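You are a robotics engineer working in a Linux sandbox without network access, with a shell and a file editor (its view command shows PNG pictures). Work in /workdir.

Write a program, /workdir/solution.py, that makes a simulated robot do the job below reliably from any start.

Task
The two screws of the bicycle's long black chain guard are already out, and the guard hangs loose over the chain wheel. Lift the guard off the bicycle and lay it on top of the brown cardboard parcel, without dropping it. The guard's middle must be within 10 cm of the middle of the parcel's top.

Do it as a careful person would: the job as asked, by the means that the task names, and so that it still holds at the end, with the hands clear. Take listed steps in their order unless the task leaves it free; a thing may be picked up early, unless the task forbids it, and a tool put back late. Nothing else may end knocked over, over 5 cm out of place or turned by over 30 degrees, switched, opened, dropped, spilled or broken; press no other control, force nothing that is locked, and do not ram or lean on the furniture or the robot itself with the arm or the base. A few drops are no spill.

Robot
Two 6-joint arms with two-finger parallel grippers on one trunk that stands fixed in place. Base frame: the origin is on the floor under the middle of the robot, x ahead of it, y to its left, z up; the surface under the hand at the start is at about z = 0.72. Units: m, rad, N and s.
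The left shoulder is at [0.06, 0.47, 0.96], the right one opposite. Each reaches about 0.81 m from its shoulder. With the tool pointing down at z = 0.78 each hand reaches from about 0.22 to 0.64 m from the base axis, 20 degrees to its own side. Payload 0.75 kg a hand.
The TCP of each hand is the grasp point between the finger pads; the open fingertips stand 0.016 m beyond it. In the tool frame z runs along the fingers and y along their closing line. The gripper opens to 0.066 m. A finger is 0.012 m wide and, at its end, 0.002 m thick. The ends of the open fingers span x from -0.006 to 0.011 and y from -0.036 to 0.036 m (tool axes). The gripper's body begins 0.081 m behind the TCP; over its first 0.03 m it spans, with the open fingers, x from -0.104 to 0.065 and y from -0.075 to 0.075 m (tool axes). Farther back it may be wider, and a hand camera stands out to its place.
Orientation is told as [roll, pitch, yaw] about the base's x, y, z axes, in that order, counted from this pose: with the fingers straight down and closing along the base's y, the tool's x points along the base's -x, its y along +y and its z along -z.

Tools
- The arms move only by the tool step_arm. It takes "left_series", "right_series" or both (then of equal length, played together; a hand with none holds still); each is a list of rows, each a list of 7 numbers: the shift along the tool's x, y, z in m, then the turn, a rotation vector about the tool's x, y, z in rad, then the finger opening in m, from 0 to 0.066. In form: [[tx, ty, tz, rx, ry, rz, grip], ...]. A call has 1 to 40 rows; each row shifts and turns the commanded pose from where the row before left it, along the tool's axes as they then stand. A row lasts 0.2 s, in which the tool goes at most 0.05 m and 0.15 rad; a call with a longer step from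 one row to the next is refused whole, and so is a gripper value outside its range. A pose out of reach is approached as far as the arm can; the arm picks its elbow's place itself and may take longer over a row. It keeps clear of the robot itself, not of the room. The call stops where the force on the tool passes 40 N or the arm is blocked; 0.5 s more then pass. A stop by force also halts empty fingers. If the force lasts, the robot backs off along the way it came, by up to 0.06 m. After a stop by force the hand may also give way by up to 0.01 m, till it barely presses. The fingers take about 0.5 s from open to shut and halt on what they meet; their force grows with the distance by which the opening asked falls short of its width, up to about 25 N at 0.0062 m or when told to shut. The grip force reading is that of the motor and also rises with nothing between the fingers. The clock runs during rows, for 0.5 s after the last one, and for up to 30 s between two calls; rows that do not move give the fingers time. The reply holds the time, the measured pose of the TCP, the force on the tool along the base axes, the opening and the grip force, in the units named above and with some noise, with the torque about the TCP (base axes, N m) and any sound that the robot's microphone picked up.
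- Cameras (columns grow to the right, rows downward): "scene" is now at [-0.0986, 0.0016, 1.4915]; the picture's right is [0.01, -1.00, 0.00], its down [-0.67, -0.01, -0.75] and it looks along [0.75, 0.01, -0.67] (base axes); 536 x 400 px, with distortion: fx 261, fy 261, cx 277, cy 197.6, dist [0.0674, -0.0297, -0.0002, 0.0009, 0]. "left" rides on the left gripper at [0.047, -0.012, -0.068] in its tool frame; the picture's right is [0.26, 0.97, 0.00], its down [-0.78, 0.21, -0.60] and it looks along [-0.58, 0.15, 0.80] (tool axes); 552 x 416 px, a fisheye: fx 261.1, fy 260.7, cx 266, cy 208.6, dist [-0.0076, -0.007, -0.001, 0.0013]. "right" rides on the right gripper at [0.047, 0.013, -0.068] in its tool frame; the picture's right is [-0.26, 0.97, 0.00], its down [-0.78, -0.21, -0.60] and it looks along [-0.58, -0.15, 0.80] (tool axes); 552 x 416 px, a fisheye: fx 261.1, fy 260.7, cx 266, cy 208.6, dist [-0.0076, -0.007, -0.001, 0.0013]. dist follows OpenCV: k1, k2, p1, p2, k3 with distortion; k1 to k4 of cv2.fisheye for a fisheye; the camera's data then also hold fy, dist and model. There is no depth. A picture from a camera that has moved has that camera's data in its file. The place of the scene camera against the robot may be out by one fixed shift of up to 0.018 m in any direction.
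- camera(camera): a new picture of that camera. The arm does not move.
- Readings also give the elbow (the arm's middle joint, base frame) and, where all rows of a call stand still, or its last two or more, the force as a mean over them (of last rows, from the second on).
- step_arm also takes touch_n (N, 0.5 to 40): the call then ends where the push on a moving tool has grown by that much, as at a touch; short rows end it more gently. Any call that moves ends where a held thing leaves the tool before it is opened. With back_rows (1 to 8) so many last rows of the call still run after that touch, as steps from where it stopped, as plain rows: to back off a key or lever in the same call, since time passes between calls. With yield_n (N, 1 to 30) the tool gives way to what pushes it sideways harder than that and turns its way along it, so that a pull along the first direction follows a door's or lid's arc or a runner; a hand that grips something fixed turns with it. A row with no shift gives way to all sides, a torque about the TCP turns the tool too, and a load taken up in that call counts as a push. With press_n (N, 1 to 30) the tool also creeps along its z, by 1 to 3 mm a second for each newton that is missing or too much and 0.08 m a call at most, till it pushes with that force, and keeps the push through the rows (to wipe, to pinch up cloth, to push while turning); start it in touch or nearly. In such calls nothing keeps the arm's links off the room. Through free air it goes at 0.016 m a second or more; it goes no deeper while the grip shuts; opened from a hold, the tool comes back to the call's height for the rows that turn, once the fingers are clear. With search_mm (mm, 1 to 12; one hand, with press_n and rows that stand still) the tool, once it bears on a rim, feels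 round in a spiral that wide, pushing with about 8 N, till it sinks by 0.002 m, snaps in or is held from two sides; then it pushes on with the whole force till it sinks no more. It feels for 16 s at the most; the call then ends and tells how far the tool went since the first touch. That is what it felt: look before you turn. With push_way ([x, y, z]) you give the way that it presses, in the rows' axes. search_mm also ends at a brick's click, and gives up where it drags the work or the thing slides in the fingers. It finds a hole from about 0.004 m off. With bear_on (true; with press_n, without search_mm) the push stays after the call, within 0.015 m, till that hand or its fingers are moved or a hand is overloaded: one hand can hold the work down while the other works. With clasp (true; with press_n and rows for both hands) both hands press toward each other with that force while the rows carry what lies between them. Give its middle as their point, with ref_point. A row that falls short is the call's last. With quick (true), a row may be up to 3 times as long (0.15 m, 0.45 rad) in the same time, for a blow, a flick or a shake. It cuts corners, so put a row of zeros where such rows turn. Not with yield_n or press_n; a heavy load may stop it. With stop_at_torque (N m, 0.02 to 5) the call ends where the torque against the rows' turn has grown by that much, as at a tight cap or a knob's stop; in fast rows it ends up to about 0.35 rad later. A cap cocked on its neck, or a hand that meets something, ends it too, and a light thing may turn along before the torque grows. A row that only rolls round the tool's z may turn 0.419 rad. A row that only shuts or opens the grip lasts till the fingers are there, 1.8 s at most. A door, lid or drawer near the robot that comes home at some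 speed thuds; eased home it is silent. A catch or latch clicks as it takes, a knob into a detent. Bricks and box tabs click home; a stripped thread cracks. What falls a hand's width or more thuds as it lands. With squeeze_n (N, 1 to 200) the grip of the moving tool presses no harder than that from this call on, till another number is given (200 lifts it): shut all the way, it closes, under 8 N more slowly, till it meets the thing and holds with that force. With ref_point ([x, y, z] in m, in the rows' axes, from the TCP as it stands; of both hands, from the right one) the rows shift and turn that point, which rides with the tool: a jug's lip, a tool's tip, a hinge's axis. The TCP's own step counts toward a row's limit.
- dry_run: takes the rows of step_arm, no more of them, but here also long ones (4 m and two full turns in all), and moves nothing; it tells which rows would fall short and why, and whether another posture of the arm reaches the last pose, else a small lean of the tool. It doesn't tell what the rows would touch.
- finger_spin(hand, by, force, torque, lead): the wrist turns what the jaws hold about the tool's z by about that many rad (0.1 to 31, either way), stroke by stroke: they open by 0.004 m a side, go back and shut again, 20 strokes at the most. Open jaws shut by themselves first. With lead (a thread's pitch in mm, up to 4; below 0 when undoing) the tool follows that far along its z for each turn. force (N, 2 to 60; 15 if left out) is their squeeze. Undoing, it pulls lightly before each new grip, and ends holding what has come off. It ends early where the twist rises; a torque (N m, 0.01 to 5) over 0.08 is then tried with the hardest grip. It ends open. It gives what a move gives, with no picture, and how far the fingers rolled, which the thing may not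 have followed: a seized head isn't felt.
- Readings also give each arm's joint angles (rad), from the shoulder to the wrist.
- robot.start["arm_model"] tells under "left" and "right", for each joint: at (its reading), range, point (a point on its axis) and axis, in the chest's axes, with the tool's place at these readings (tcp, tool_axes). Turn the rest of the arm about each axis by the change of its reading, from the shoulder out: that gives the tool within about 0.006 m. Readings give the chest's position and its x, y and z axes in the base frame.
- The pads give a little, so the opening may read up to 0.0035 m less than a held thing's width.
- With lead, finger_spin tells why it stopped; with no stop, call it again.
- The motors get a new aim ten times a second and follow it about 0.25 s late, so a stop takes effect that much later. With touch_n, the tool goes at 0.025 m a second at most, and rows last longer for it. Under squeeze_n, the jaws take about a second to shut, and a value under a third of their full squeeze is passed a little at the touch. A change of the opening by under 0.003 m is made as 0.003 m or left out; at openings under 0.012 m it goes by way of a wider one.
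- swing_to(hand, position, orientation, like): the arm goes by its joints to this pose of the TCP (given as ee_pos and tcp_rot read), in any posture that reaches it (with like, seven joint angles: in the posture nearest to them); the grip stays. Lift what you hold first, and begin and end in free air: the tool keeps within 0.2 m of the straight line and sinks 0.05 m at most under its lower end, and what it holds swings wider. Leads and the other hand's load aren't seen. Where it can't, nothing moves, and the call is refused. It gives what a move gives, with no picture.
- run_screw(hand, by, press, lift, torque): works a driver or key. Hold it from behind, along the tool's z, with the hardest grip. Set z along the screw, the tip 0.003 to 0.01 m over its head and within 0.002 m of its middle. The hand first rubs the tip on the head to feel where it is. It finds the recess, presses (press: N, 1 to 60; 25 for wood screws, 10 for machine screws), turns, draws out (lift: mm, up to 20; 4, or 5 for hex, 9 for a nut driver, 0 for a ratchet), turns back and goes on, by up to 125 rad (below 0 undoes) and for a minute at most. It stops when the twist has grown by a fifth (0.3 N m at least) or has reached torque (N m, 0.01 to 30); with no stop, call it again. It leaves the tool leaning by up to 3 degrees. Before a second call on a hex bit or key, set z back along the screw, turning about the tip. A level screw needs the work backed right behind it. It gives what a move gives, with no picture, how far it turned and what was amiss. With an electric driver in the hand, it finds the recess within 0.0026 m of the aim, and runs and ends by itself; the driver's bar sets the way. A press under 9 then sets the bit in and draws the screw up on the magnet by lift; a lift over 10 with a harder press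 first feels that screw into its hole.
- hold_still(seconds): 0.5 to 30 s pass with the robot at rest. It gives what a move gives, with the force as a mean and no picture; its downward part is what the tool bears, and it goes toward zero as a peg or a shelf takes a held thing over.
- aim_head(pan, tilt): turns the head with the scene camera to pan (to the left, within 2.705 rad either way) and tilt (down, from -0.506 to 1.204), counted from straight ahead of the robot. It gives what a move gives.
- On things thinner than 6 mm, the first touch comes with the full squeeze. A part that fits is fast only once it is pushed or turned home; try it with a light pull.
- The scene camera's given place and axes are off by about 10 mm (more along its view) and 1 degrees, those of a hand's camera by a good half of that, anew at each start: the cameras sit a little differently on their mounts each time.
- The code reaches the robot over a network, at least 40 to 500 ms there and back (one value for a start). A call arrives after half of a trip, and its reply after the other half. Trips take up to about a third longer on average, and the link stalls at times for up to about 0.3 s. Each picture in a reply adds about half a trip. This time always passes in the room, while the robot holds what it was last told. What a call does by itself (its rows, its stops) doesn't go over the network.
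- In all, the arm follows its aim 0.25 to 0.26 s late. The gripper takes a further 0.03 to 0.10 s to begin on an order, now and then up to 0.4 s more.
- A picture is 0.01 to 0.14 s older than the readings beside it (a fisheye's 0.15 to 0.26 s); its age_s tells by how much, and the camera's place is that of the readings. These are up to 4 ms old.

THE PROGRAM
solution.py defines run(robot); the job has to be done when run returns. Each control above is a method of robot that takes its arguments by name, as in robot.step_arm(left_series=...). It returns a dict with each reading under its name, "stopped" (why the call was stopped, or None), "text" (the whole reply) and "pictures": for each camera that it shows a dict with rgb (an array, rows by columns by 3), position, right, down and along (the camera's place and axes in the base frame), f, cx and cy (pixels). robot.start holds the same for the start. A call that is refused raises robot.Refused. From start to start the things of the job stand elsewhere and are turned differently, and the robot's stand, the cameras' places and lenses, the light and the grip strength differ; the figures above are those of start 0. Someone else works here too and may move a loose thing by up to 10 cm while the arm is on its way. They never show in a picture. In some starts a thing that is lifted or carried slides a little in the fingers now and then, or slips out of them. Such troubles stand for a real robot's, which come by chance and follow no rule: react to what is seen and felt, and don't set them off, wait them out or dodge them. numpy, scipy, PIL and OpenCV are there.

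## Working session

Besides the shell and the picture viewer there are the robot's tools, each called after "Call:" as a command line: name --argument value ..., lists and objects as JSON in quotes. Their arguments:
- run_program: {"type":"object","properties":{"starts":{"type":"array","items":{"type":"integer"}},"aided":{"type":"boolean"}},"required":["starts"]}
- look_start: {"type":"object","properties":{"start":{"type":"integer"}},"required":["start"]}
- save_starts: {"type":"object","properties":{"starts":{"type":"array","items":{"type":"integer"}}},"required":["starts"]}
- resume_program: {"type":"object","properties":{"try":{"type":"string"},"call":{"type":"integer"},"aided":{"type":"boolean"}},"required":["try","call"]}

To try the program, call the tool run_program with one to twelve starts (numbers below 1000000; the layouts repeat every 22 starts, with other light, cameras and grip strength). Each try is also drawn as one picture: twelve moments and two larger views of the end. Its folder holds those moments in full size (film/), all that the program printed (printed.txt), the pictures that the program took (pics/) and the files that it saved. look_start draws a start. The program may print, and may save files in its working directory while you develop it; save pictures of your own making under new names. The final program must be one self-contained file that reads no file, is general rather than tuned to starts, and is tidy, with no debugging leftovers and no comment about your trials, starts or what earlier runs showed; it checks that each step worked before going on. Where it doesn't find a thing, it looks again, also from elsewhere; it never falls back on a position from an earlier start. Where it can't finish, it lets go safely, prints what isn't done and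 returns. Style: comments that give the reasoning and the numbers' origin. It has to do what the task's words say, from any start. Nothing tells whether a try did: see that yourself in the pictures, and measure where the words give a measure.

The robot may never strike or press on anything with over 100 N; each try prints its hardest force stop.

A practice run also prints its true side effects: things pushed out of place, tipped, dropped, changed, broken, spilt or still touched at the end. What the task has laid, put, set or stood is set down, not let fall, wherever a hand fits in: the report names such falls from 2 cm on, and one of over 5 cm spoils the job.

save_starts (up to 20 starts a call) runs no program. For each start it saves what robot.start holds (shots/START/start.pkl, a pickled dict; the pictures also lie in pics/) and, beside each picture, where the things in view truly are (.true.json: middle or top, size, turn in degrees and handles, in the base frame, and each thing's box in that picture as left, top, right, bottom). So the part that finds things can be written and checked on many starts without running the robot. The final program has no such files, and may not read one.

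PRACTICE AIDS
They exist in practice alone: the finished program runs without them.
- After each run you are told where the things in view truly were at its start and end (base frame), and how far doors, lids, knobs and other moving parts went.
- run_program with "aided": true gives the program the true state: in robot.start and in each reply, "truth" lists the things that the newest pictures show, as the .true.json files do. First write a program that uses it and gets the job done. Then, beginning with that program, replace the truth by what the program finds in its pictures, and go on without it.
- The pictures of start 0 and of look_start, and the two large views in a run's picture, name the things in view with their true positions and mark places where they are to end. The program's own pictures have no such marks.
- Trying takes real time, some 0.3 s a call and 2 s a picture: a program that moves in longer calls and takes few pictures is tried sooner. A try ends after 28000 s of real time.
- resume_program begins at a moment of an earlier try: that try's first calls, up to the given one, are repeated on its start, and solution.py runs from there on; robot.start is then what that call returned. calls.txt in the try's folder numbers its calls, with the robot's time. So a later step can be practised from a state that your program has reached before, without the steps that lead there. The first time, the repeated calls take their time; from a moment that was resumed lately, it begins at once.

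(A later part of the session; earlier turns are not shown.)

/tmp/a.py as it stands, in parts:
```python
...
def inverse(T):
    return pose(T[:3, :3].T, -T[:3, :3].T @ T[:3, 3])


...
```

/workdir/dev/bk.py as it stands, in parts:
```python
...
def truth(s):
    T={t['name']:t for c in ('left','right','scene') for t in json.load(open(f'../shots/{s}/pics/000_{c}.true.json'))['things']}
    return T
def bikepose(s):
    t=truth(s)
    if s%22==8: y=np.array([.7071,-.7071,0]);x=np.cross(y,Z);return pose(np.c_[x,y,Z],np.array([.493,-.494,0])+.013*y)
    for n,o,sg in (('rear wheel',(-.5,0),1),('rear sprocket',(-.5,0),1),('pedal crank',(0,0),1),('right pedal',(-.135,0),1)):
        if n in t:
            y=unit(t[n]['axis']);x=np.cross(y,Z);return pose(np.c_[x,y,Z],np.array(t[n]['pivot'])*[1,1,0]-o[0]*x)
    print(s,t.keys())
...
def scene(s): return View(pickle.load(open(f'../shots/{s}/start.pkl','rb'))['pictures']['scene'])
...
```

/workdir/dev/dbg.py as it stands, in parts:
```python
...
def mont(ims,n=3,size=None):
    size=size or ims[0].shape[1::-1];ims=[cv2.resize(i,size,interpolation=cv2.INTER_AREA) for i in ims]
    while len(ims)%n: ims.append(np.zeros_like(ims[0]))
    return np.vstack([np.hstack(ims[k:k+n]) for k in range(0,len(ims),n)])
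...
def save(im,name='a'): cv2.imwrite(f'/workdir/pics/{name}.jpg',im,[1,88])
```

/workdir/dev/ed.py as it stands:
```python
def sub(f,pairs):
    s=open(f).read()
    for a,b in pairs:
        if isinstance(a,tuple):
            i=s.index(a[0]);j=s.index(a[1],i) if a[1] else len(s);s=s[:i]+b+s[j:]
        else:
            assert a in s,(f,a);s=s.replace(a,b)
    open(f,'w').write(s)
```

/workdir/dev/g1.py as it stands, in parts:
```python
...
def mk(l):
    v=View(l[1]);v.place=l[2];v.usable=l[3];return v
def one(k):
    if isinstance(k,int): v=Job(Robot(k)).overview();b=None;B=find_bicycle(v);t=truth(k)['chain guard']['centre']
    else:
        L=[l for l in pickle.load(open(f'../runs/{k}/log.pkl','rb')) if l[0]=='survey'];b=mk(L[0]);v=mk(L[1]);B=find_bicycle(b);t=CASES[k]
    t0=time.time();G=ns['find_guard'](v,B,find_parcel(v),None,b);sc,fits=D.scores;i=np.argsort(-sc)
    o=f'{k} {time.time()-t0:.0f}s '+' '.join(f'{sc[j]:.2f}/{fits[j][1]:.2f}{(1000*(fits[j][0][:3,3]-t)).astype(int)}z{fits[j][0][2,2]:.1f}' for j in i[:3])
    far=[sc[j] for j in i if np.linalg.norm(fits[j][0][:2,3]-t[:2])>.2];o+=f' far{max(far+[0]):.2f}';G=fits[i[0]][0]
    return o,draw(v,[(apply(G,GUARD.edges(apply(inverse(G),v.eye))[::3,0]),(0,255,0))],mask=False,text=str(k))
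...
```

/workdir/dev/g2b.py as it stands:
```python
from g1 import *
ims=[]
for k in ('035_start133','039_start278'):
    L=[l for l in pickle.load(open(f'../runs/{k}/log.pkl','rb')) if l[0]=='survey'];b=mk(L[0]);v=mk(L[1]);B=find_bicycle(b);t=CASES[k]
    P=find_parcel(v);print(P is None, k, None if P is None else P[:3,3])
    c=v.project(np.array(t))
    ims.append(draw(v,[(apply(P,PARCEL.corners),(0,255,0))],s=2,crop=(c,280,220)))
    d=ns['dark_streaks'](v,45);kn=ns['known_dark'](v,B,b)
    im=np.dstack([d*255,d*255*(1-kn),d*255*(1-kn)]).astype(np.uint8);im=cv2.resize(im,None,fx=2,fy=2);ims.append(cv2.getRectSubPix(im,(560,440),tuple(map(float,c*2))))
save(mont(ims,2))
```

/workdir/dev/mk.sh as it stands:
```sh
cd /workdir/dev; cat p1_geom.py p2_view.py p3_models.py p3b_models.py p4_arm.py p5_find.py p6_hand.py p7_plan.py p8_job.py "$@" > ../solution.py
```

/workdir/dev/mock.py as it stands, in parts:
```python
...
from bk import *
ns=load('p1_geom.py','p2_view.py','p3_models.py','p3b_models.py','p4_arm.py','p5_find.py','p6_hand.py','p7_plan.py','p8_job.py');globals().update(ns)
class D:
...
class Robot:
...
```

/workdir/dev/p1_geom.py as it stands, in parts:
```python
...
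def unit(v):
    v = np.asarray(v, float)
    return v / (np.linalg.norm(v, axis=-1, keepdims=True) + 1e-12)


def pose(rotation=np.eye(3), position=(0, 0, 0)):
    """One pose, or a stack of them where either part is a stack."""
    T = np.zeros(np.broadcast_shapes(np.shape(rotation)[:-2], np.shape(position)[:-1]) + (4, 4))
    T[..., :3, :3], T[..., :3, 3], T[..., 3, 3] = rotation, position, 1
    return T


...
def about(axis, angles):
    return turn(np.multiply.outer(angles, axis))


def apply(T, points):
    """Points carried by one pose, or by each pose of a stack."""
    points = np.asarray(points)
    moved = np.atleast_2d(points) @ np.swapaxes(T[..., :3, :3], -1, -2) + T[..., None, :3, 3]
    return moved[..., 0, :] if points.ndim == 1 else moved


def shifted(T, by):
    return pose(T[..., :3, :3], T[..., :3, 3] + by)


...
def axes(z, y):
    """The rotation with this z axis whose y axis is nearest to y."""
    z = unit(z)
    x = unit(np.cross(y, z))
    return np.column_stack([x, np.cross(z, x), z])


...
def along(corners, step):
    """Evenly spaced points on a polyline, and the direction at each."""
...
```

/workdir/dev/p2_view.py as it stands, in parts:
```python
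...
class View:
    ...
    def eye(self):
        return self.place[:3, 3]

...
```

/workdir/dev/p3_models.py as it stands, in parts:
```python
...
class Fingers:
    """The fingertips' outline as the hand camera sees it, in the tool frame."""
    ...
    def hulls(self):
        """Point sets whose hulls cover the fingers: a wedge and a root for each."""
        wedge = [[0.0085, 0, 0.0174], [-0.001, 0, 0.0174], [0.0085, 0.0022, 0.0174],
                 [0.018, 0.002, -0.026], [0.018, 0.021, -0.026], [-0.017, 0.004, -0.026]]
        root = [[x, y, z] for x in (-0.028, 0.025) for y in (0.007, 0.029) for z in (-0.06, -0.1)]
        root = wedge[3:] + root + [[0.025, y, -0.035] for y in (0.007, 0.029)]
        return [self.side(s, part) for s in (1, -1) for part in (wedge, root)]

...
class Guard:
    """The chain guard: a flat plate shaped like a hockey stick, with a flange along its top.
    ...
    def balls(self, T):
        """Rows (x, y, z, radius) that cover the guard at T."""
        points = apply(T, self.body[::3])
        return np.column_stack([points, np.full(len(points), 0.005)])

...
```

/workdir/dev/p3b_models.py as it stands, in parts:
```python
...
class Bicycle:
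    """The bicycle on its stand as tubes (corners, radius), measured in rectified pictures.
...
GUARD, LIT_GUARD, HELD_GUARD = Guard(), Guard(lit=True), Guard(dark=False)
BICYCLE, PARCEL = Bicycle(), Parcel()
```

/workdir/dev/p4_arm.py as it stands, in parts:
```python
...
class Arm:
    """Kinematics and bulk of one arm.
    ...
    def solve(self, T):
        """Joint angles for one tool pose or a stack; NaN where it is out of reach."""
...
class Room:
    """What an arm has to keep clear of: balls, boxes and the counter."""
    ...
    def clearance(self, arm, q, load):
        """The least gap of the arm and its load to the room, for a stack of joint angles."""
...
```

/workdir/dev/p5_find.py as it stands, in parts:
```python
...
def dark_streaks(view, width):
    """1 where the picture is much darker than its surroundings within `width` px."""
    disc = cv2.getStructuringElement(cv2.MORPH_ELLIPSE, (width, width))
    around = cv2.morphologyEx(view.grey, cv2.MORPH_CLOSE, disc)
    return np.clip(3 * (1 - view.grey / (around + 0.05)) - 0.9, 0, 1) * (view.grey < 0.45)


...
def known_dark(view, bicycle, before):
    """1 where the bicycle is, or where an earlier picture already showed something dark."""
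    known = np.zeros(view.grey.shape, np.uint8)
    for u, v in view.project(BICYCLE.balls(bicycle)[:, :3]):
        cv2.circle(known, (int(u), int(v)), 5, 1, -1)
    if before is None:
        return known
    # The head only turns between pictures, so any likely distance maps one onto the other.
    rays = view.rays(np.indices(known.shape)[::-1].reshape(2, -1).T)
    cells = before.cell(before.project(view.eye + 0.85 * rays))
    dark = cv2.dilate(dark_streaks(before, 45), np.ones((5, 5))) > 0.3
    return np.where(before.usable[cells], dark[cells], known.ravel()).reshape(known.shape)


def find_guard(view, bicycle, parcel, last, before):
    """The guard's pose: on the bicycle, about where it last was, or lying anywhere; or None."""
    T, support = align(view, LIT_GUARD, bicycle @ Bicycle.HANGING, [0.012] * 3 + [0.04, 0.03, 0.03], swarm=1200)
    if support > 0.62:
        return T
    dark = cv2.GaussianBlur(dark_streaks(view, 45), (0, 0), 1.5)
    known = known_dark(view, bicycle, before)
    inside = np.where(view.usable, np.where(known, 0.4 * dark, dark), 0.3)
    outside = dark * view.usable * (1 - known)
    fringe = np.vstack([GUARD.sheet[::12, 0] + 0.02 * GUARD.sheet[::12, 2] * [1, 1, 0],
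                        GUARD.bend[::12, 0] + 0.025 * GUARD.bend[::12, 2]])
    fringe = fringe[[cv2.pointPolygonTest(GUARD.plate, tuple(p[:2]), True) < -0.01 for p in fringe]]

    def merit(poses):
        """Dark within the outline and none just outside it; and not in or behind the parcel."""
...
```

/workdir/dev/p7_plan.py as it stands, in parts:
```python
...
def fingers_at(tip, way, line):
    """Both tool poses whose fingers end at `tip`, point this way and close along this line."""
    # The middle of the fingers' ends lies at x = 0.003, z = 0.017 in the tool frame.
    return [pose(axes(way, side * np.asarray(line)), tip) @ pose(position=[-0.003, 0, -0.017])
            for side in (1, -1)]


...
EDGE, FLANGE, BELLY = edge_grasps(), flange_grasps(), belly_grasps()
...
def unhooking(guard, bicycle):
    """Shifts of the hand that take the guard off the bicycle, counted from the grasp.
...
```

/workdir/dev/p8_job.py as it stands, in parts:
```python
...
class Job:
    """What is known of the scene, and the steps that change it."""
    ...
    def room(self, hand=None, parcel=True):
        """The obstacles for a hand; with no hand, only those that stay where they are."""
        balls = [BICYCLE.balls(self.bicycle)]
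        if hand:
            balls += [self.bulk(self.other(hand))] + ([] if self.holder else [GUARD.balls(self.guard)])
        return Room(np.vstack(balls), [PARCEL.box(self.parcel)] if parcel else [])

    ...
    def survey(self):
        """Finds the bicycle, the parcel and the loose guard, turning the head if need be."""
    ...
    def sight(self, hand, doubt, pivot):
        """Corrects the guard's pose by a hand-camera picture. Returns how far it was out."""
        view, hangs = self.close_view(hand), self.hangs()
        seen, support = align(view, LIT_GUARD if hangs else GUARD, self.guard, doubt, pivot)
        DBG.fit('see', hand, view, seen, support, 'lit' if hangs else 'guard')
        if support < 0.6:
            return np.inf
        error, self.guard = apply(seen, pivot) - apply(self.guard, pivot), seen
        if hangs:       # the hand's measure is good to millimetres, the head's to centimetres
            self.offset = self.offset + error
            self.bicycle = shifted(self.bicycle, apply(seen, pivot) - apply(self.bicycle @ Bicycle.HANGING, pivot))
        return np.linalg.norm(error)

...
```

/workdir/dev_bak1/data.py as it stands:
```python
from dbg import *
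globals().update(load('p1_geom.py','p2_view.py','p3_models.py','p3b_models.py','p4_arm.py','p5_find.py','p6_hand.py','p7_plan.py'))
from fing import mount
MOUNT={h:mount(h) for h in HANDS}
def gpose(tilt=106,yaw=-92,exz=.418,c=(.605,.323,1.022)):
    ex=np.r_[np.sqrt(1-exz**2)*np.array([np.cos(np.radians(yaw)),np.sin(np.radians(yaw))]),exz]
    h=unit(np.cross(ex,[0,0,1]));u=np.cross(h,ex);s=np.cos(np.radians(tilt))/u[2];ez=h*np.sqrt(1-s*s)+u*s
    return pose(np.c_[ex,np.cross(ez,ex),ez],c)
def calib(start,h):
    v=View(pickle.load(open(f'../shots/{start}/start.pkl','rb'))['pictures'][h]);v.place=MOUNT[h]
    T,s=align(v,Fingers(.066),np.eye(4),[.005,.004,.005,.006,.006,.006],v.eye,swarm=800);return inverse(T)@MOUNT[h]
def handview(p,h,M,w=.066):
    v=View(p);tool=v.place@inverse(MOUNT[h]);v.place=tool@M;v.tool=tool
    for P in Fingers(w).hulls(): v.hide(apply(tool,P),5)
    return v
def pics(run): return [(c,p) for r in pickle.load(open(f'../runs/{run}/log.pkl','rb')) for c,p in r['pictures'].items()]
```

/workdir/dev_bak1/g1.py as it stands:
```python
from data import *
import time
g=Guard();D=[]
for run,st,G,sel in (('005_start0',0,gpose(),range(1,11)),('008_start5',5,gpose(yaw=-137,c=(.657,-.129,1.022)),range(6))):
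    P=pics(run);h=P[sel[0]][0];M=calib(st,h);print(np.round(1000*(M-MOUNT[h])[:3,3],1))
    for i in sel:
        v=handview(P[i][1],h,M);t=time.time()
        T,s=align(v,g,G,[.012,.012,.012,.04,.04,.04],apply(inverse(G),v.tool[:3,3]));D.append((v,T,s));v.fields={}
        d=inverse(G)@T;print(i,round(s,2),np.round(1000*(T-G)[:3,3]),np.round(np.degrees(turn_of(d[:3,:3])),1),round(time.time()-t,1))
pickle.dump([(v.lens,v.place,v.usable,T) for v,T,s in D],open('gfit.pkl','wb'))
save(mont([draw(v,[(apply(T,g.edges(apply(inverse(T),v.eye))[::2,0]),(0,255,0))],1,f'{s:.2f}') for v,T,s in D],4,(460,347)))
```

View /workdir/pics/a.jpg

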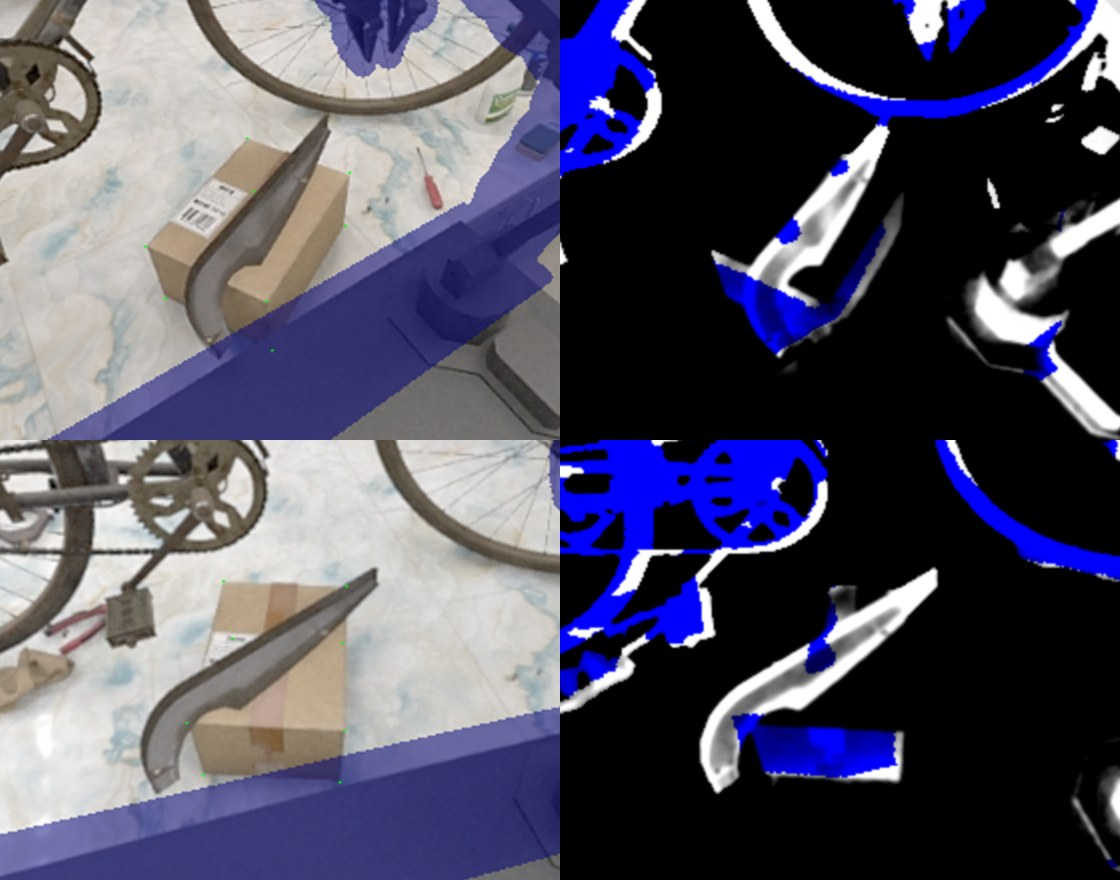

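```bash
cd /workdir/dev; cat > /tmp/e.py <<'EOF'
import sys; sys.path.insert(0,'/workdir/dev')
from ed import sub
sub('p5_find.py',[
("    dark = cv2.GaussianBlur(dark_streaks(view, 45), (0, 0), 1.5)\n","""    # Its glossy hollow side mirrors the ceiling, so anything but cardboard that is darkish counts.
    dark = cv2.GaussianBlur(np.minimum(3 * dark_streaks(view, 45), 1) * (1 - view.cardboard), (0, 0), 1.5)
""")])
sub('p8_job.py',[("            self.offset = self.offset + error\n","            self.offset, self.before.place = self.offset + error, shifted(self.before.place, error)\n")])
sub('g1.py',[("b=mk(L[0]);v=mk(L[1]);","b=mk(L[0]);v=mk(L[1]);b.place=shifted(b.place,v.eye-v.lens['position']);")])
EOF
python3 /tmp/e.py; OMP_NUM_THREADS=1 python3 g1.py
```

```text
035_start133 3s 1.65/0.94[ 13 -12   0]z-1.0 1.13/0.55[106 -63 -25]z0.9 0.96/0.49[ 37 -45  -2]z1.0 far0.85
035_start135 4s 1.53/0.91[ 4 -5 -1]z0.9 1.28/0.64[148  -5 -47]z1.0 1.18/0.57[-52  37  22]z-0.9 far0.94
035_start138 3s 1.03/0.42[   2 -814   29]z0.8 1.01/0.56[129  63 -54]z0.9 0.98/0.62[524 600 -74]z0.9 far1.03
039_start264 3s 1.54/0.83[ 1 -9 -8]z0.9 1.27/0.58[-30  35  21]z-0.9 1.22/0.61[152  -5 -53]z0.9 far1.17
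039_start276 4s 1.71/0.92[-12  -1  15]z-1.0 1.40/0.58[136  -3 -91]z0.9 1.18/0.54[109 -11 -29]z0.9 far0.94
039_start278 4s 1.83/1.00[ 0 -3 -3]z-1.0 1.18/0.56[ 71 -30 -15]z1.0 1.12/0.59[-96 169 -71]z0.9 far0.93
039_start283 4s 1.64/0.97[ 7 16  6]z-1.0 1.39/0.84[ 254 -154 -140]z-0.9 1.23/0.64[ 170 -178  -99]z0.9 far1.39
8 3s 1.45/0.74[ 12 -12 -11]z-1.0 1.40/0.68[ 66 -71 -87]z-1.0 1.30/0.69[  87  -90 -138]z0.2 far1.06
30 3s 1.39/0.72[  3 -16 -14]z-1.0 1.25/0.68[ 54 -71 -85]z-1.0 1.23/0.71[  83  -90 -141]z0.3 far1.05
206 4s 1.49/0.76[ 36 -14 -11]z-1.0 1.41/0.65[ 95 -72 -86]z-1.0 1.30/0.61[ 111  -96 -137]z0.2 far1.24
228 2s 1.48/0.78[  7  10 -11]z-1.0 1.28/0.61[ 44 -76 -91]z-0.9 1.13/0.62[504 -63 -82]z-1.0 far1.13
250 4s 1.55/0.77[ 17 -35 -11]z-1.0 1.40/0.64[  68 -101  -85]z-1.0 1.26/0.65[  89 -122 -137]z0.2 far1.08
```

```bash
cd /workdir/dev; sed -i "s/('035_start133','039_start278')/('035_start138','039_start283')/; s/d=ns\['dark_streaks'\](v,45);/b.place=shifted(b.place,v.eye-v.lens['position']);d=np.minimum(3*ns['dark_streaks'](v,45),1)*(1-v.cardboard);/" g2b.py; OMP_NUM_THREADS=1 python3 g2b.py
```

```text
False 035_start138 [ 0.47 -0.12  0.87]
False 039_start283 [ 0.48 -0.24  0.87]
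```

View /workdir/pics/a.jpg

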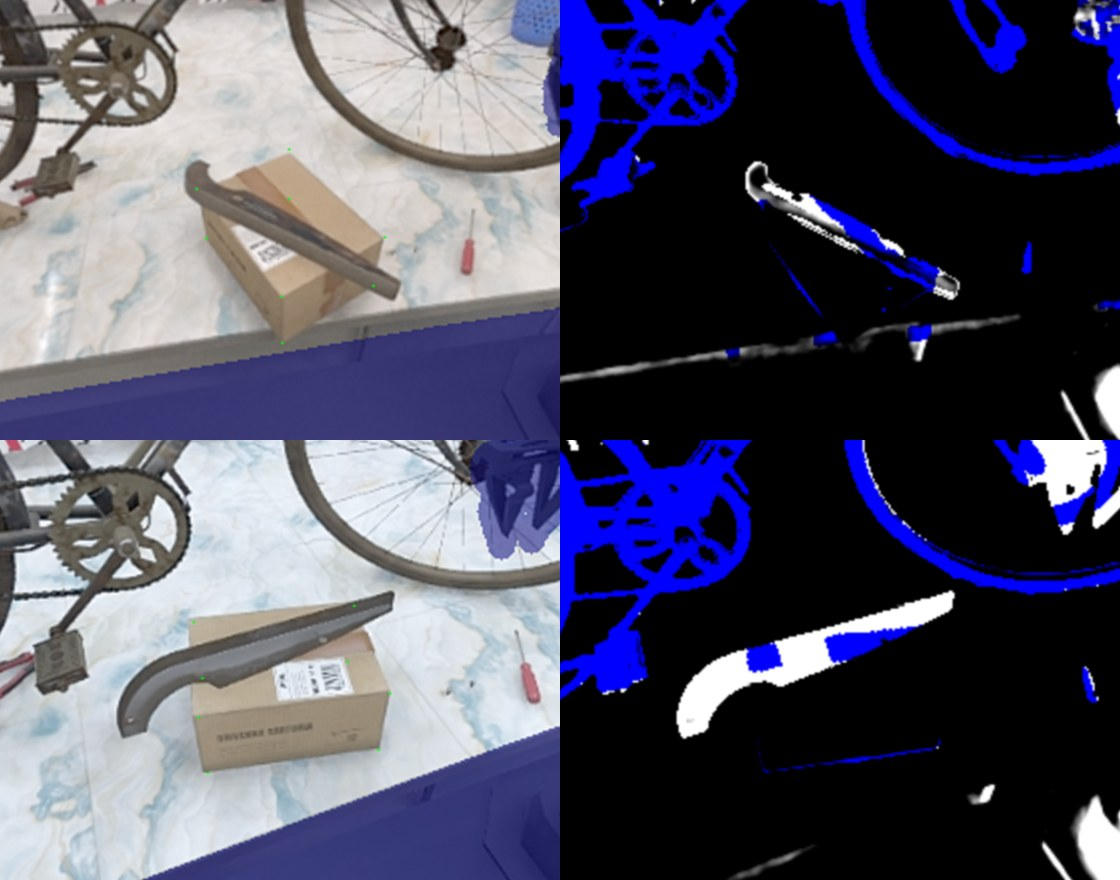

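```bash
cd /workdir/dev; cat > /tmp/e.py <<'EOF'
import sys; sys.path.insert(0,'/workdir/dev')
from ed import sub
sub('p5_find.py',[
(("    # Its glossy hollow side","    known = known_dark"),"""    # Its glossy hollow side looks grey, so off the cardboard a little darkness is enough.
    dark = cv2.GaussianBlur(np.minimum(dark_streaks(view, 45) * (3 - 2 * view.cardboard), 1), (0, 0), 1.5)
"""),
("    dark = cv2.dilate(dark_streaks(before, 45), np.ones((5, 5))) > 0.3\n","    dark = cv2.dilate(dark_streaks(before, 45) * (1 - before.cardboard), np.ones((5, 5))) > 0.3\n"),
])
EOF
python3 /tmp/e.py; OMP_NUM_THREADS=1 python3 g1.py
```

```text
035_start133 4s 1.71/0.92[ 14 -12  -1]z-1.0 1.24/0.54[ 92 -44 -18]z0.9 1.18/0.45[ 16   9 -24]z0.8 far0.96
035_start135 4s 1.71/0.90[ 3 -4  0]z0.9 1.34/0.69[ 87 -14 -64]z1.0 1.32/0.63[166  -4 -58]z1.0 far0.98
035_start138 4s 1.61/0.97[0 1 3]z0.9 1.16/0.50[ 2 72  2]z1.0 1.13/0.56[ 0 -7 23]z-1.0 far1.01
039_start264 4s 1.62/0.82[-4 -9 -3]z0.9 1.36/0.61[-56  32  24]z-0.9 1.30/0.64[145  -4 -50]z1.0 far1.17
039_start276 4s 1.80/0.92[ 2 -4 -1]z-1.0 1.29/0.56[ 54  21 -14]z0.9 1.14/0.53[-27  72 -61]z0.9 far0.87
039_start278 4s 1.83/1.00[ 0 -3 -4]z-1.0 1.17/0.56[ 71 -30 -15]z1.0 1.00/0.55[ 116 -135  -74]z0.9 far0.91
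039_start283 3s 1.77/1.00[ 7 15  6]z-1.0 1.34/0.86[ 252 -142 -139]z-0.9 1.21/0.64[ 170 -178  -54]z-0.9 far1.34
8 3s 1.45/0.74[ 12 -12 -11]z-1.0 1.38/0.68[ 66 -71 -87]z-1.0 1.32/0.69[  87  -90 -138]z0.2 far1.09
30 3s 1.44/0.76[  7 -13 -15]z-1.0 1.31/0.58[ 114 -133 -158]z-1.0 1.28/0.71[  83  -90 -141]z0.3 far1.03
206 3s 1.51/0.78[ 37 -12 -10]z-1.0 1.39/0.62[ 88 -72 -82]z-1.0 1.30/0.61[ 111  -96 -137]z0.2 far1.24
228 3s 1.49/0.78[  7  10 -11]z-1.0 1.14/0.53[ 21 -55 -84]z-0.9 1.11/0.70[ 57 -49 -87]z-1.0 far1.03
250 3s 1.55/0.77[ 17 -35 -11]z-1.0 1.41/0.64[  68 -101  -85]z-1.0 1.28/0.65[  89 -122 -137]z0.2 far1.01
```

```bash
cd /workdir/dev; python3 -c "
from bk import *
for s in (5,8,0):
    t=truth(s);print(s,t['chain guard']);print(t['parcel'] if 'parcel' in t else [ (k,v) for k,v in t.items() if 'parcel' in k]); print(list(t))
ims=[gam(np.asarray(scene(s).lens['rgb'])[...,::-1],.7) for s in (5,8)]
save(mont(ims,2,(700,522)))
"
```

```text
5 {'name': 'chain guard', 'centre': [0.657, -0.129, 1.022], 'size': [0.498, 0.111, 0.031], 'yaw': -137.0, 'tilt': 106, 'foot_top_z': [0.865, 1.178], 'box': [254, 111, 381, 149]}
{'name': 'parcel', 'centre': [0.402, -0.173, 0.795], 'size': [0.3, 0.22, 0.15], 'yaw': -128.0, 'tilt': 0, 'foot_top_z': [0.72, 0.87], 'box': [266, 180, 384, 293]}
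['chain guard', 'parcel', 'long brake rod', 'front wheel', 'left pedal', 'pedal crank', 'handlebar']
8 {'name': 'chain guard', 'centre': [0.452, -0.411, 0.905], 'size': [0.498, 0.111, 0.031], 'yaw': -146.0, 'tilt': 175, 'foot_top_z': [0.87, 0.941], 'box': [198, 204, 326, 228]}
{'name': 'parcel', 'centre': [0.578, -0.226, 0.795], 'size': [0.3, 0.22, 0.15], 'yaw': -111.0, 'tilt': 0, 'foot_top_z': [0.72, 0.87], 'box': [160, 194, 249, 270]}
['chain guard', 'parcel', 'front guard bracket', 'long brake rod', 'pedal crank', 'right pedal', 'rear brake stirrup', 'left pedal', 'upper bell crank', 'rear guard bracket', 'front brake stirrup', 'bicycle']
0 {'name': 'chain guard', 'centre': [0.605, 0.323, 1.022], 'size': [0.498, 0.111, 0.031], 'yaw': -92.0, 'tilt': 106, 'foot_top_z': [0.865, 1.178], 'box': [106, 122, 258, 180]}
{'name': 'parcel', 'centre': [0.441, -0.056, 0.795], 'size': [0.3, 0.22, 0.15], 'yaw': 61.0, 'tilt': 0, 'foot_top_z': [0.72, 0.87], 'box': [239, 194, 358, 308]}
['chain guard', 'parcel', 'rear guard bracket', 'right pedal', 'front wheel', 'rear sprocket', 'rear brake stirrup', 'rear wheel', 'flat screwdriver']
```

View /workdir/pics/a.jpg

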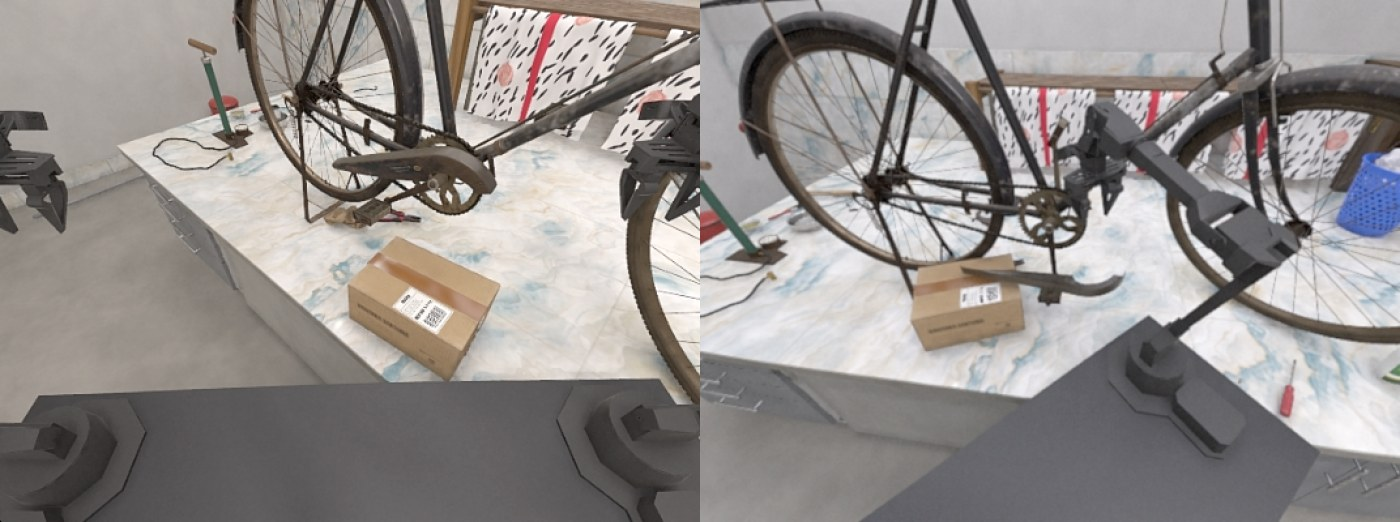

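```bash
cd /workdir/dev; cat > l5.py <<'EOF'
from mock import *
np.set_printoptions(precision=2,suppress=True,linewidth=200)
rb=Robot(5);job=Job(rb);job.survey();print(job.guard[:3,3])
t=np.array(truth(5)['chain guard']['centre']);d=t-job.guard[:3,3];job.guard=shifted(job.guard,d);job.bicycle=shifted(job.bicycle,d)
hand=job.hands[1];arm=hand.arm;room=job.room(hand);bike=Room(BICYCLE.balls(job.bicycle))
for tilt in np.radians([25,33,42,50]):
  for lean in np.radians([-40,-48,-56,-64,-72]):
    square=np.array([np.sin(lean),-np.cos(lean),0]);way=np.cos(tilt)*square-np.sin(tilt)*Z;line=-np.cos(tilt)*Z-np.sin(tilt)*np.minimum(square,0)
    depth=.017/np.cos(lean)**.3;tip=[.04,Guard.TOP,Guard.RIM]+axes(way,line)@[0,-.022,depth]
    for k,T in enumerate(fingers_at(tip,way,line)):
        tool=job.guard@T;P=np.stack([*(tool@l for l in EDGE.looks),tool,*[shifted(tool,b) for b in unhooking(job.guard,job.bicycle)[[1,3,4]]]])
        q=arm.solve(P);W=P[:,:3,3]-.2*P[:,:3,2]-arm.shoulder
        print(f'{np.degrees(tilt):.0f} {np.degrees(lean):.0f} {k}',(1000*np.linalg.norm(W,axis=1)).astype(int),np.nan_to_num(1000*room.clearance(arm,q,Arm.BODY),neginf=-99).astype(int),q[3])
EOF
OMP_NUM_THREADS=1 python3 l5.py
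```

```text
[ 0.68 -0.11  1.02]
25 -40 0 [631 642 641 641 652 651 649] [-99 -99 -99 -99 -99 -99 -99] [nan nan nan nan nan nan]
25 -40 1 [672 648 647 647 658 657 655] [-99 -99 -99 -99 -99 -99 -99] [nan nan nan nan nan nan]
25 -48 0 [599 613 616 619 629 628 626] [-99 -99 -99 -99 -99 -99 -99] [nan nan nan nan nan nan]
25 -48 1 [635 618 622 625 635 634 632] [-99 -99 -99 -99 -99 -99 -99] [nan nan nan nan nan nan]
25 -56 0 [566 583 591 597 607 606 603] [-99 -99 -99 -99 -99 -99 -99] [nan nan nan nan nan nan]
25 -56 1 [598 589 596 602 613 611 609] [ 52  29   7 -99 -99 -99 -99] [nan nan nan nan nan nan]
25 -64 0 [535 555 567 576 586 584 581] [ 63 -99 -99 -99 -99 -99 -99] [nan nan nan nan nan nan]
25 -64 1 [561 561 572 581 591 590 587] [34 21  4  1  3 18 63] [ 0.68  0.69  0.76 -0.63  0.9   0.01]
25 -72 0 [505 529 545 557 566 564 560] [ 63  22   7 -99 -99 -99  60] [nan nan nan nan nan nan]
25 -72 1 [525 534 550 562 572 569 565] [11 18  7 -2 -1  9 59] [ 0.66  0.61  0.96 -0.7   0.68  0.16]
33 -40 0 [622 632 633 634 644 642 642] [-99 -99 -99 -99 -99 -99 -99] [nan nan nan nan nan nan]
33 -40 1 [658 638 639 640 650 648 648] [-99 -99 -99 -99 -99 -99 -99] [nan nan nan nan nan nan]
33 -48 0 [594 605 609 613 623 621 621] [-99 -99 -99 -99 -99 -99 -99] [nan nan nan nan nan nan]
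33 -48 1 [622 611 615 619 629 627 627] [-99 -99 -99 -99 -99 -99 -99] [nan nan nan nan nan nan]
33 -56 0 [565 578 587 593 603 601 600] [ 63 -99 -99 -99 -99 -99 -99] [nan nan nan nan nan nan]
33 -56 1 [586 584 592 599 609 607 606] [ 54  36  17   7 -99 -99 -99] [ 0.73  0.85  0.49 -0.78  1.15 -0.01]
33 -64 0 [538 552 565 574 584 581 580] [ 63  41  22  11 -99 -99  63] [ 0.71  0.69  0.84 -0.87  0.89 -2.92]
33 -64 1 [550 558 570 580 589 587 585] [39 31 16  4  7 19 63] [ 0.72  0.71  0.78 -0.85  0.91  0.19]
33 -72 0 [513 529 545 557 566 563 561] [63 26  7 -2  9 18 63] [ 0.7   0.63  1.   -0.99  0.7  -2.72]
33 -72 1 [516 534 550 562 571 568 566] [20 30 13  0  4 11 63] [ 0.7   0.64  0.95 -0.96  0.72  0.39]
42 -40 0 [615 623 625 627 636 633 635] [-99 -99 -99 -99 -99 -99 -99] [nan nan nan nan nan nan]
42 -40 1 [644 629 631 633 642 639 640] [-99 -99 -99 -99 -99 -99 -99] [nan nan nan nan nan nan]
42 -48 0 [592 600 605 609 619 615 616] [-99 -99 -99 -99 -99 -99 -99] [nan nan nan nan nan nan]
42 -48 1 [610 606 611 615 624 621 622] [-99 -99 -99 -99 -99 -99 -99] [nan nan nan nan nan nan]
42 -56 0 [569 576 585 592 601 598 598] [ 63  59  36 -99 -99 -99 -99] [nan nan nan nan nan nan]
42 -56 1 [577 582 591 598 607 603 604] [ 61  47  28  11 -99 -99 -99] [ 0.76  0.88  0.51 -0.99  1.14  0.12]
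42 -64 0 [547 554 567 576 585 581 581] [63 45 25 12 23 32 63] [ 0.75  0.74  0.82 -1.09  0.95 -2.75]
42 -64 1 [544 560 572 581 590 586 587] [49 44 27  8 13 21 63] [ 0.75  0.77  0.76 -1.07  0.96  0.36]
42 -72 0 [527 534 550 562 570 566 565] [63 32 12  1 18 26 63] [ 0.74  0.69  0.96 -1.22  0.81 -2.52]
42 -72 1 [513 539 555 567 575 571 571] [37 36 17  6 12 15 63] [ 0.74  0.7   0.91 -1.2   0.82  0.59]
50 -40 0 [612 618 620 623 631 627 629] [-99 -99 -99 -99 -99 -99 -99] [nan nan nan nan nan nan]
50 -40 1 [633 624 626 629 637 633 635] [-99 -99 -99 -99 -99 -99 -99] [nan nan nan nan nan nan]
50 -48 0 [594 598 603 608 616 612 614] [ 56 -99 -99 -99 -99 -99 -99] [nan nan nan nan nan nan]
50 -48 1 [603 604 609 614 622 618 620] [-99 -99 -99 -99 -99 -99 -99] [nan nan nan nan nan nan]
50 -56 0 [577 578 587 594 602 597 599] [ 63  63  39  24 -99 -99 -99] [ 0.78  0.89  0.58 -1.17  1.15 -2.87]
50 -56 1 [573 584 593 600 608 603 605] [ 63  57  33  14 -99 -99 -99] [ 0.79  0.94  0.47 -1.15  1.18  0.21]
50 -64 0 [560 560 572 581 588 584 585] [63 52 29 14 31 36 63] [ 0.77  0.81  0.77 -1.26  1.02 -2.64]
50 -64 1 [543 565 577 586 594 589 590] [61 55 30 12 19 23 63] [ 0.78  0.84  0.7  -1.24  1.04  0.46]
50 -72 0 [546 543 558 569 576 571 572] [63 40 17  3 21 30 63] [ 0.76  0.76  0.89 -1.37  0.92 -2.41]
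50 -72 1 [516 548 563 574 582 576 577] [55 44 22  8 15 20 63] [ 0.76  0.78  0.84 -1.35  0.93  0.69]
```

```bash
cd /workdir/dev; cat > l5b.py <<'EOF'
from mock import *
from scipy.spatial import ConvexHull
from scipy.optimize import differential_evolution as de
np.set_printoptions(precision=1,suppress=True,linewidth=200)
B=bikepose(5);G=B@Bicycle.HANGING;print(G[:3,3]*1000);G=shifted(G,np.array(truth(5)['chain guard']['centre'])-G[:3,3]);B=G@inverse(Bicycle.HANGING)
arm=Arm('right')
bb=BICYCLE.balls(np.eye(4));bb=bb[np.linalg.norm(bb[:,:3]-[-.05,0,1.1],axis=1)<.35]
bb=bb[~((abs(bb[:,1]+.047)<1e-6)&(np.linalg.norm(bb[:,[0,2]]-[0,1.058],axis=1)<.099)&((bb[:,0]<-.005)&(bb[:,2]<1.15)))]
disc=np.array([[r*np.cos(a),-.047,1.058+r*np.sin(a),.002] for r in np.arange(.03,.099,.006) for a in np.arange(1,4,.006/r)])
bb=np.vstack([bb,disc]);bb[:,:3]=apply(inverse(Bicycle.HANGING),bb[:,:3]);tree=cKDTree(bb[:,:3])
gp=np.array([[x,Guard.TOP,z] for x in np.arange(-.04,.139,.003) for z in (Guard.RIM,0,Guard.FACE-.004)]+[[x,y,Guard.FACE] for x in np.arange(-.04,.17,.004) for y in np.arange(0,.052,.005)]+list(GUARD.sheet[:,0]))
gp=gp[gp[:,0]>-.05];rim=np.array([[x,Guard.TOP,Guard.RIM] for x in np.arange(-.04,.139,.001)])
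def mk(p):
    L,tx,ty,x,d,o=p
    R=about(X,np.radians(tx))@about(Y,np.radians(ty))@axes([np.sin(np.radians(L)),-np.cos(np.radians(L)),0],(-Z if K==0 else Z))
    s=1 if K==0 else -1
    return pose(R,np.array([x,Guard.TOP*1000-d,Guard.RIM*1000-o])/1000)@pose(position=[-.003,-s*OP/2,-.017])
def ev(p,show=False):
    T=mk(p);cg=cb=cy=1
    for up in (0,.012,.025):
        I=inverse(shifted(T,up*unit([0,1,.5])));g=apply(I,gp);b=apply(I,bb[:,:3])
        near=np.linalg.norm(b,axis=1)<.14
        for E in H:
            cg=min(cg,(g@E[:,:3].T+E[:,3]).max(1).min());cb=min(cb,((b[near]@E[:,:3].T+E[:,3]).max(1)-bb[near,3]).min())
    c=apply(T,Arm.BODY[:,:3]);f,i=tree.query(c);cy=(f-bb[i,3]-Arm.BODY[:,3]).min()
    cy=min(cy,(np.linalg.norm(c[:,None]-gp[::5],axis=2).min(1)-Arm.BODY[:,3]).min())
    tool=G@T;P=np.stack([tool,*[shifted(tool,b) for b in unhooking(G,B)[[1,3]]]]);W=np.linalg.norm(P[:,:3,3]-.2*P[:,:3,2]-arm.shoulder,axis=1).max()
    if show: print(K,OP,np.array(p),'guard %.1f bike %.1f body %.1f W %.0f'%(cg*1e3,cb*1e3,cy*1e3,W*1e3),np.round(arm.solve(tool),2).tolist())
    return -min(cg,cb,cy/2)*1e3+1000*max(W-WM,0)
for K in (0,1):
  for OP,WM,D in ((.058,.592,10),(.058,.592,14),(.058,.58,12),(.058,9,14)):
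    H=[ConvexHull(h).equations for h in Fingers(OP).hulls()]
    r=de(ev,[(-75,20),(-10,45),(-30,35),(20,125),(D,D+.1),(0,25)],popsize=10,maxiter=45,seed=0,polish=False);ev(r.x,True)
print(about(X,.3)@[0,-1,0],about(Y,.3)@[-1,0,0])
EOF
OMP_NUM_THREADS=1 python3 l5b.py
```

```text
[ 655.8 -128.6 1022. ]
0 0.058 [-49.4  16.2  -1.4 119.4  10.1   7.5] guard 2.2 bike 2.3 body 39.0 W 589 [0.62, 0.45, 0.89, -0.34, 1.25, 2.68]
0 0.058 [-40.3  42.2  -0.3  60.8  14.    0.5] guard 2.5 bike 2.8 body 11.8 W 589 [0.74, 0.65, 0.81, -0.78, 1.21, 2.64]
0 0.058 [-50.5  18.3  -2.1 121.6  12.    7.5] guard 1.7 bike 1.6 body 37.4 W 578 [0.63, 0.4, 0.99, -0.37, 1.17, 2.69]
0 0.058 [-23.2  19.2   0.   22.3  14.    9.9] guard 3.2 bike 3.2 body 15.0 W 716 [nan, nan, nan, nan, nan, nan]
1 0.058 [-48.5  28.8 -25.9 125.   10.1   0.4] guard 3.2 bike 5.7 body 35.1 W 542 [0.78, 0.39, 1.23, -1.01, 1.02, 0.21]
1 0.058 [-54.6  27.9 -26.6 124.7  14.    2.2] guard 2.9 bike 3.0 body 32.1 W 519 [0.76, 0.33, 1.37, -1.08, 0.87, 0.31]
1 0.058 [-56.8  19.  -28.2 125.   12.    1.2] guard 3.2 bike 4.0 body 34.9 W 534 [0.75, 0.34, 1.29, -0.95, 0.91, 0.32]
1 0.058 [-23.3  29.3  -1.2  41.7  14.1  12.9] guard 5.1 bike 5.0 body 15.3 W 687 [nan, nan, nan, nan, nan, nan]
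[ 0.  -1.  -0.3] [-1.   0.   0.3]
```

```bash
cd /workdir/dev; python3 - <<'EOF'
from ed import sub
sub('l5b.py',[("for x in np.arange(-.04,.139,.003) for z in (Guard.RIM,0,Guard.FACE-.004)]","for x in np.arange(.0,.139,.003) for z in np.arange(Guard.RIM,Guard.FACE-.003,.002)]+[[*p,z] for p in along(Guard.BACK[3:],.003)[0] for z in np.arange(Guard.RIM,Guard.FACE-.003,.002)]"),
("    return -min(cg,cb,cy/2)*1e3","    I=inverse(T);r=apply(I,GUARD.sheet[:300,0]);s=1 if K==0 else -1;r=r[(abs(r[:,0]-.003)<.006)&(r[:,2]<.017)];bad=max(0,(s*r[:,1]).max()-OP/2+.002) if len(r) else 0\n    return 3000*bad-min(cg,cb,cy/2)*1e3"),
("(20,125)","(20,200)"),("    return pose(R,np.array([x,Guard.TOP*1000-d,Guard.RIM*1000-o])/1000)","    a=max(x-138,0)/111;A=pose(position=[.138,-.0555,0])@pose(about(Z,-a))@pose(position=[-.138,.0555,0])\n    return A@pose(R,np.array([min(x,138),Guard.TOP*1000-d,Guard.RIM*1000-o])/1000)"),
("((.058,.592,10),(.058,.592,14),(.058,.58,12),(.058,9,14))","((.058,.592,12,70),(.058,.592,12,110),(.058,.585,15,140),(.058,.585,15,200),(.058,9,15,200))"),("for OP,WM,D in","for OP,WM,D,XM in"),("(20,200)","(20,XM)"),("for K in (0,1)","for K in (int(sys.argv[1]),)")])
EOF
export OMP_NUM_THREADS=1; python3 l5b.py 0 > /tmp/a.txt & python3 l5b.py 1 > /tmp/b.txt; wait; cat /tmp/a.txt /tmp/b.txt | grep guard
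```

```text
0 0.058 [-51.3  23.2 -16.   48.1  12.   16.4] guard -1.1 bike -1.3 body -2.3 W 591 [nan, nan, nan, nan, nan, nan]
0 0.058 [-48.7  26.4   5.9 109.4  12.    7.5] guard 1.0 bike 0.4 body 24.1 W 588 [0.63, 0.46, 0.89, -0.37, 1.24, 2.48]
0 0.058 [-45.7  19.   -2.1 138.9  15.    8. ] guard 1.3 bike 1.2 body 41.7 W 581 [0.64, 0.39, 0.97, -0.42, 1.27, 2.7]
0 0.058 [-39.6  15.8  -1.7 149.3  15.1   7.9] guard 1.5 bike 1.5 body 48.2 W 584 [0.64, 0.39, 0.95, -0.39, 1.32, 2.73]
0 0.058 [-28.7  14.1  -2.2 140.4  15.    7.9] guard 1.7 bike 1.7 body 51.6 W 639 [nan, nan, nan, nan, nan, nan]
1 0.058 [-56.4  44.    0.9  37.9  12.1  14.7] guard -0.7 bike -2.3 body -4.2 W 570 [0.65, 0.56, 0.98, -0.59, 0.83, -0.65]
1 0.058 [-37.9  41.1  -0.6  87.9  12.   13.6] guard -0.1 bike -1.9 body -3.6 W 592 [0.74, 0.62, 0.8, -0.78, 1.27, -0.52]
1 0.058 [-36.6  34.9   0.4 136.9  15.1  12.5] guard 2.8 bike -1.9 body 20.1 W 583 [0.72, 0.47, 0.93, -0.7, 1.34, -0.51]
1 0.058 [-37.6   0.6 -29.2 166.5  15.1  10.5] guard -0.5 bike -0.9 body 35.9 W 584 [0.66, 0.38, 0.95, -0.48, 1.27, 0.21]
1 0.058 [-23.4  28.8  -0.6  42.3  15.   12.4] guard 4.4 bike 4.4 body 14.6 W 687 [nan, nan, nan, nan, nan, nan]
```

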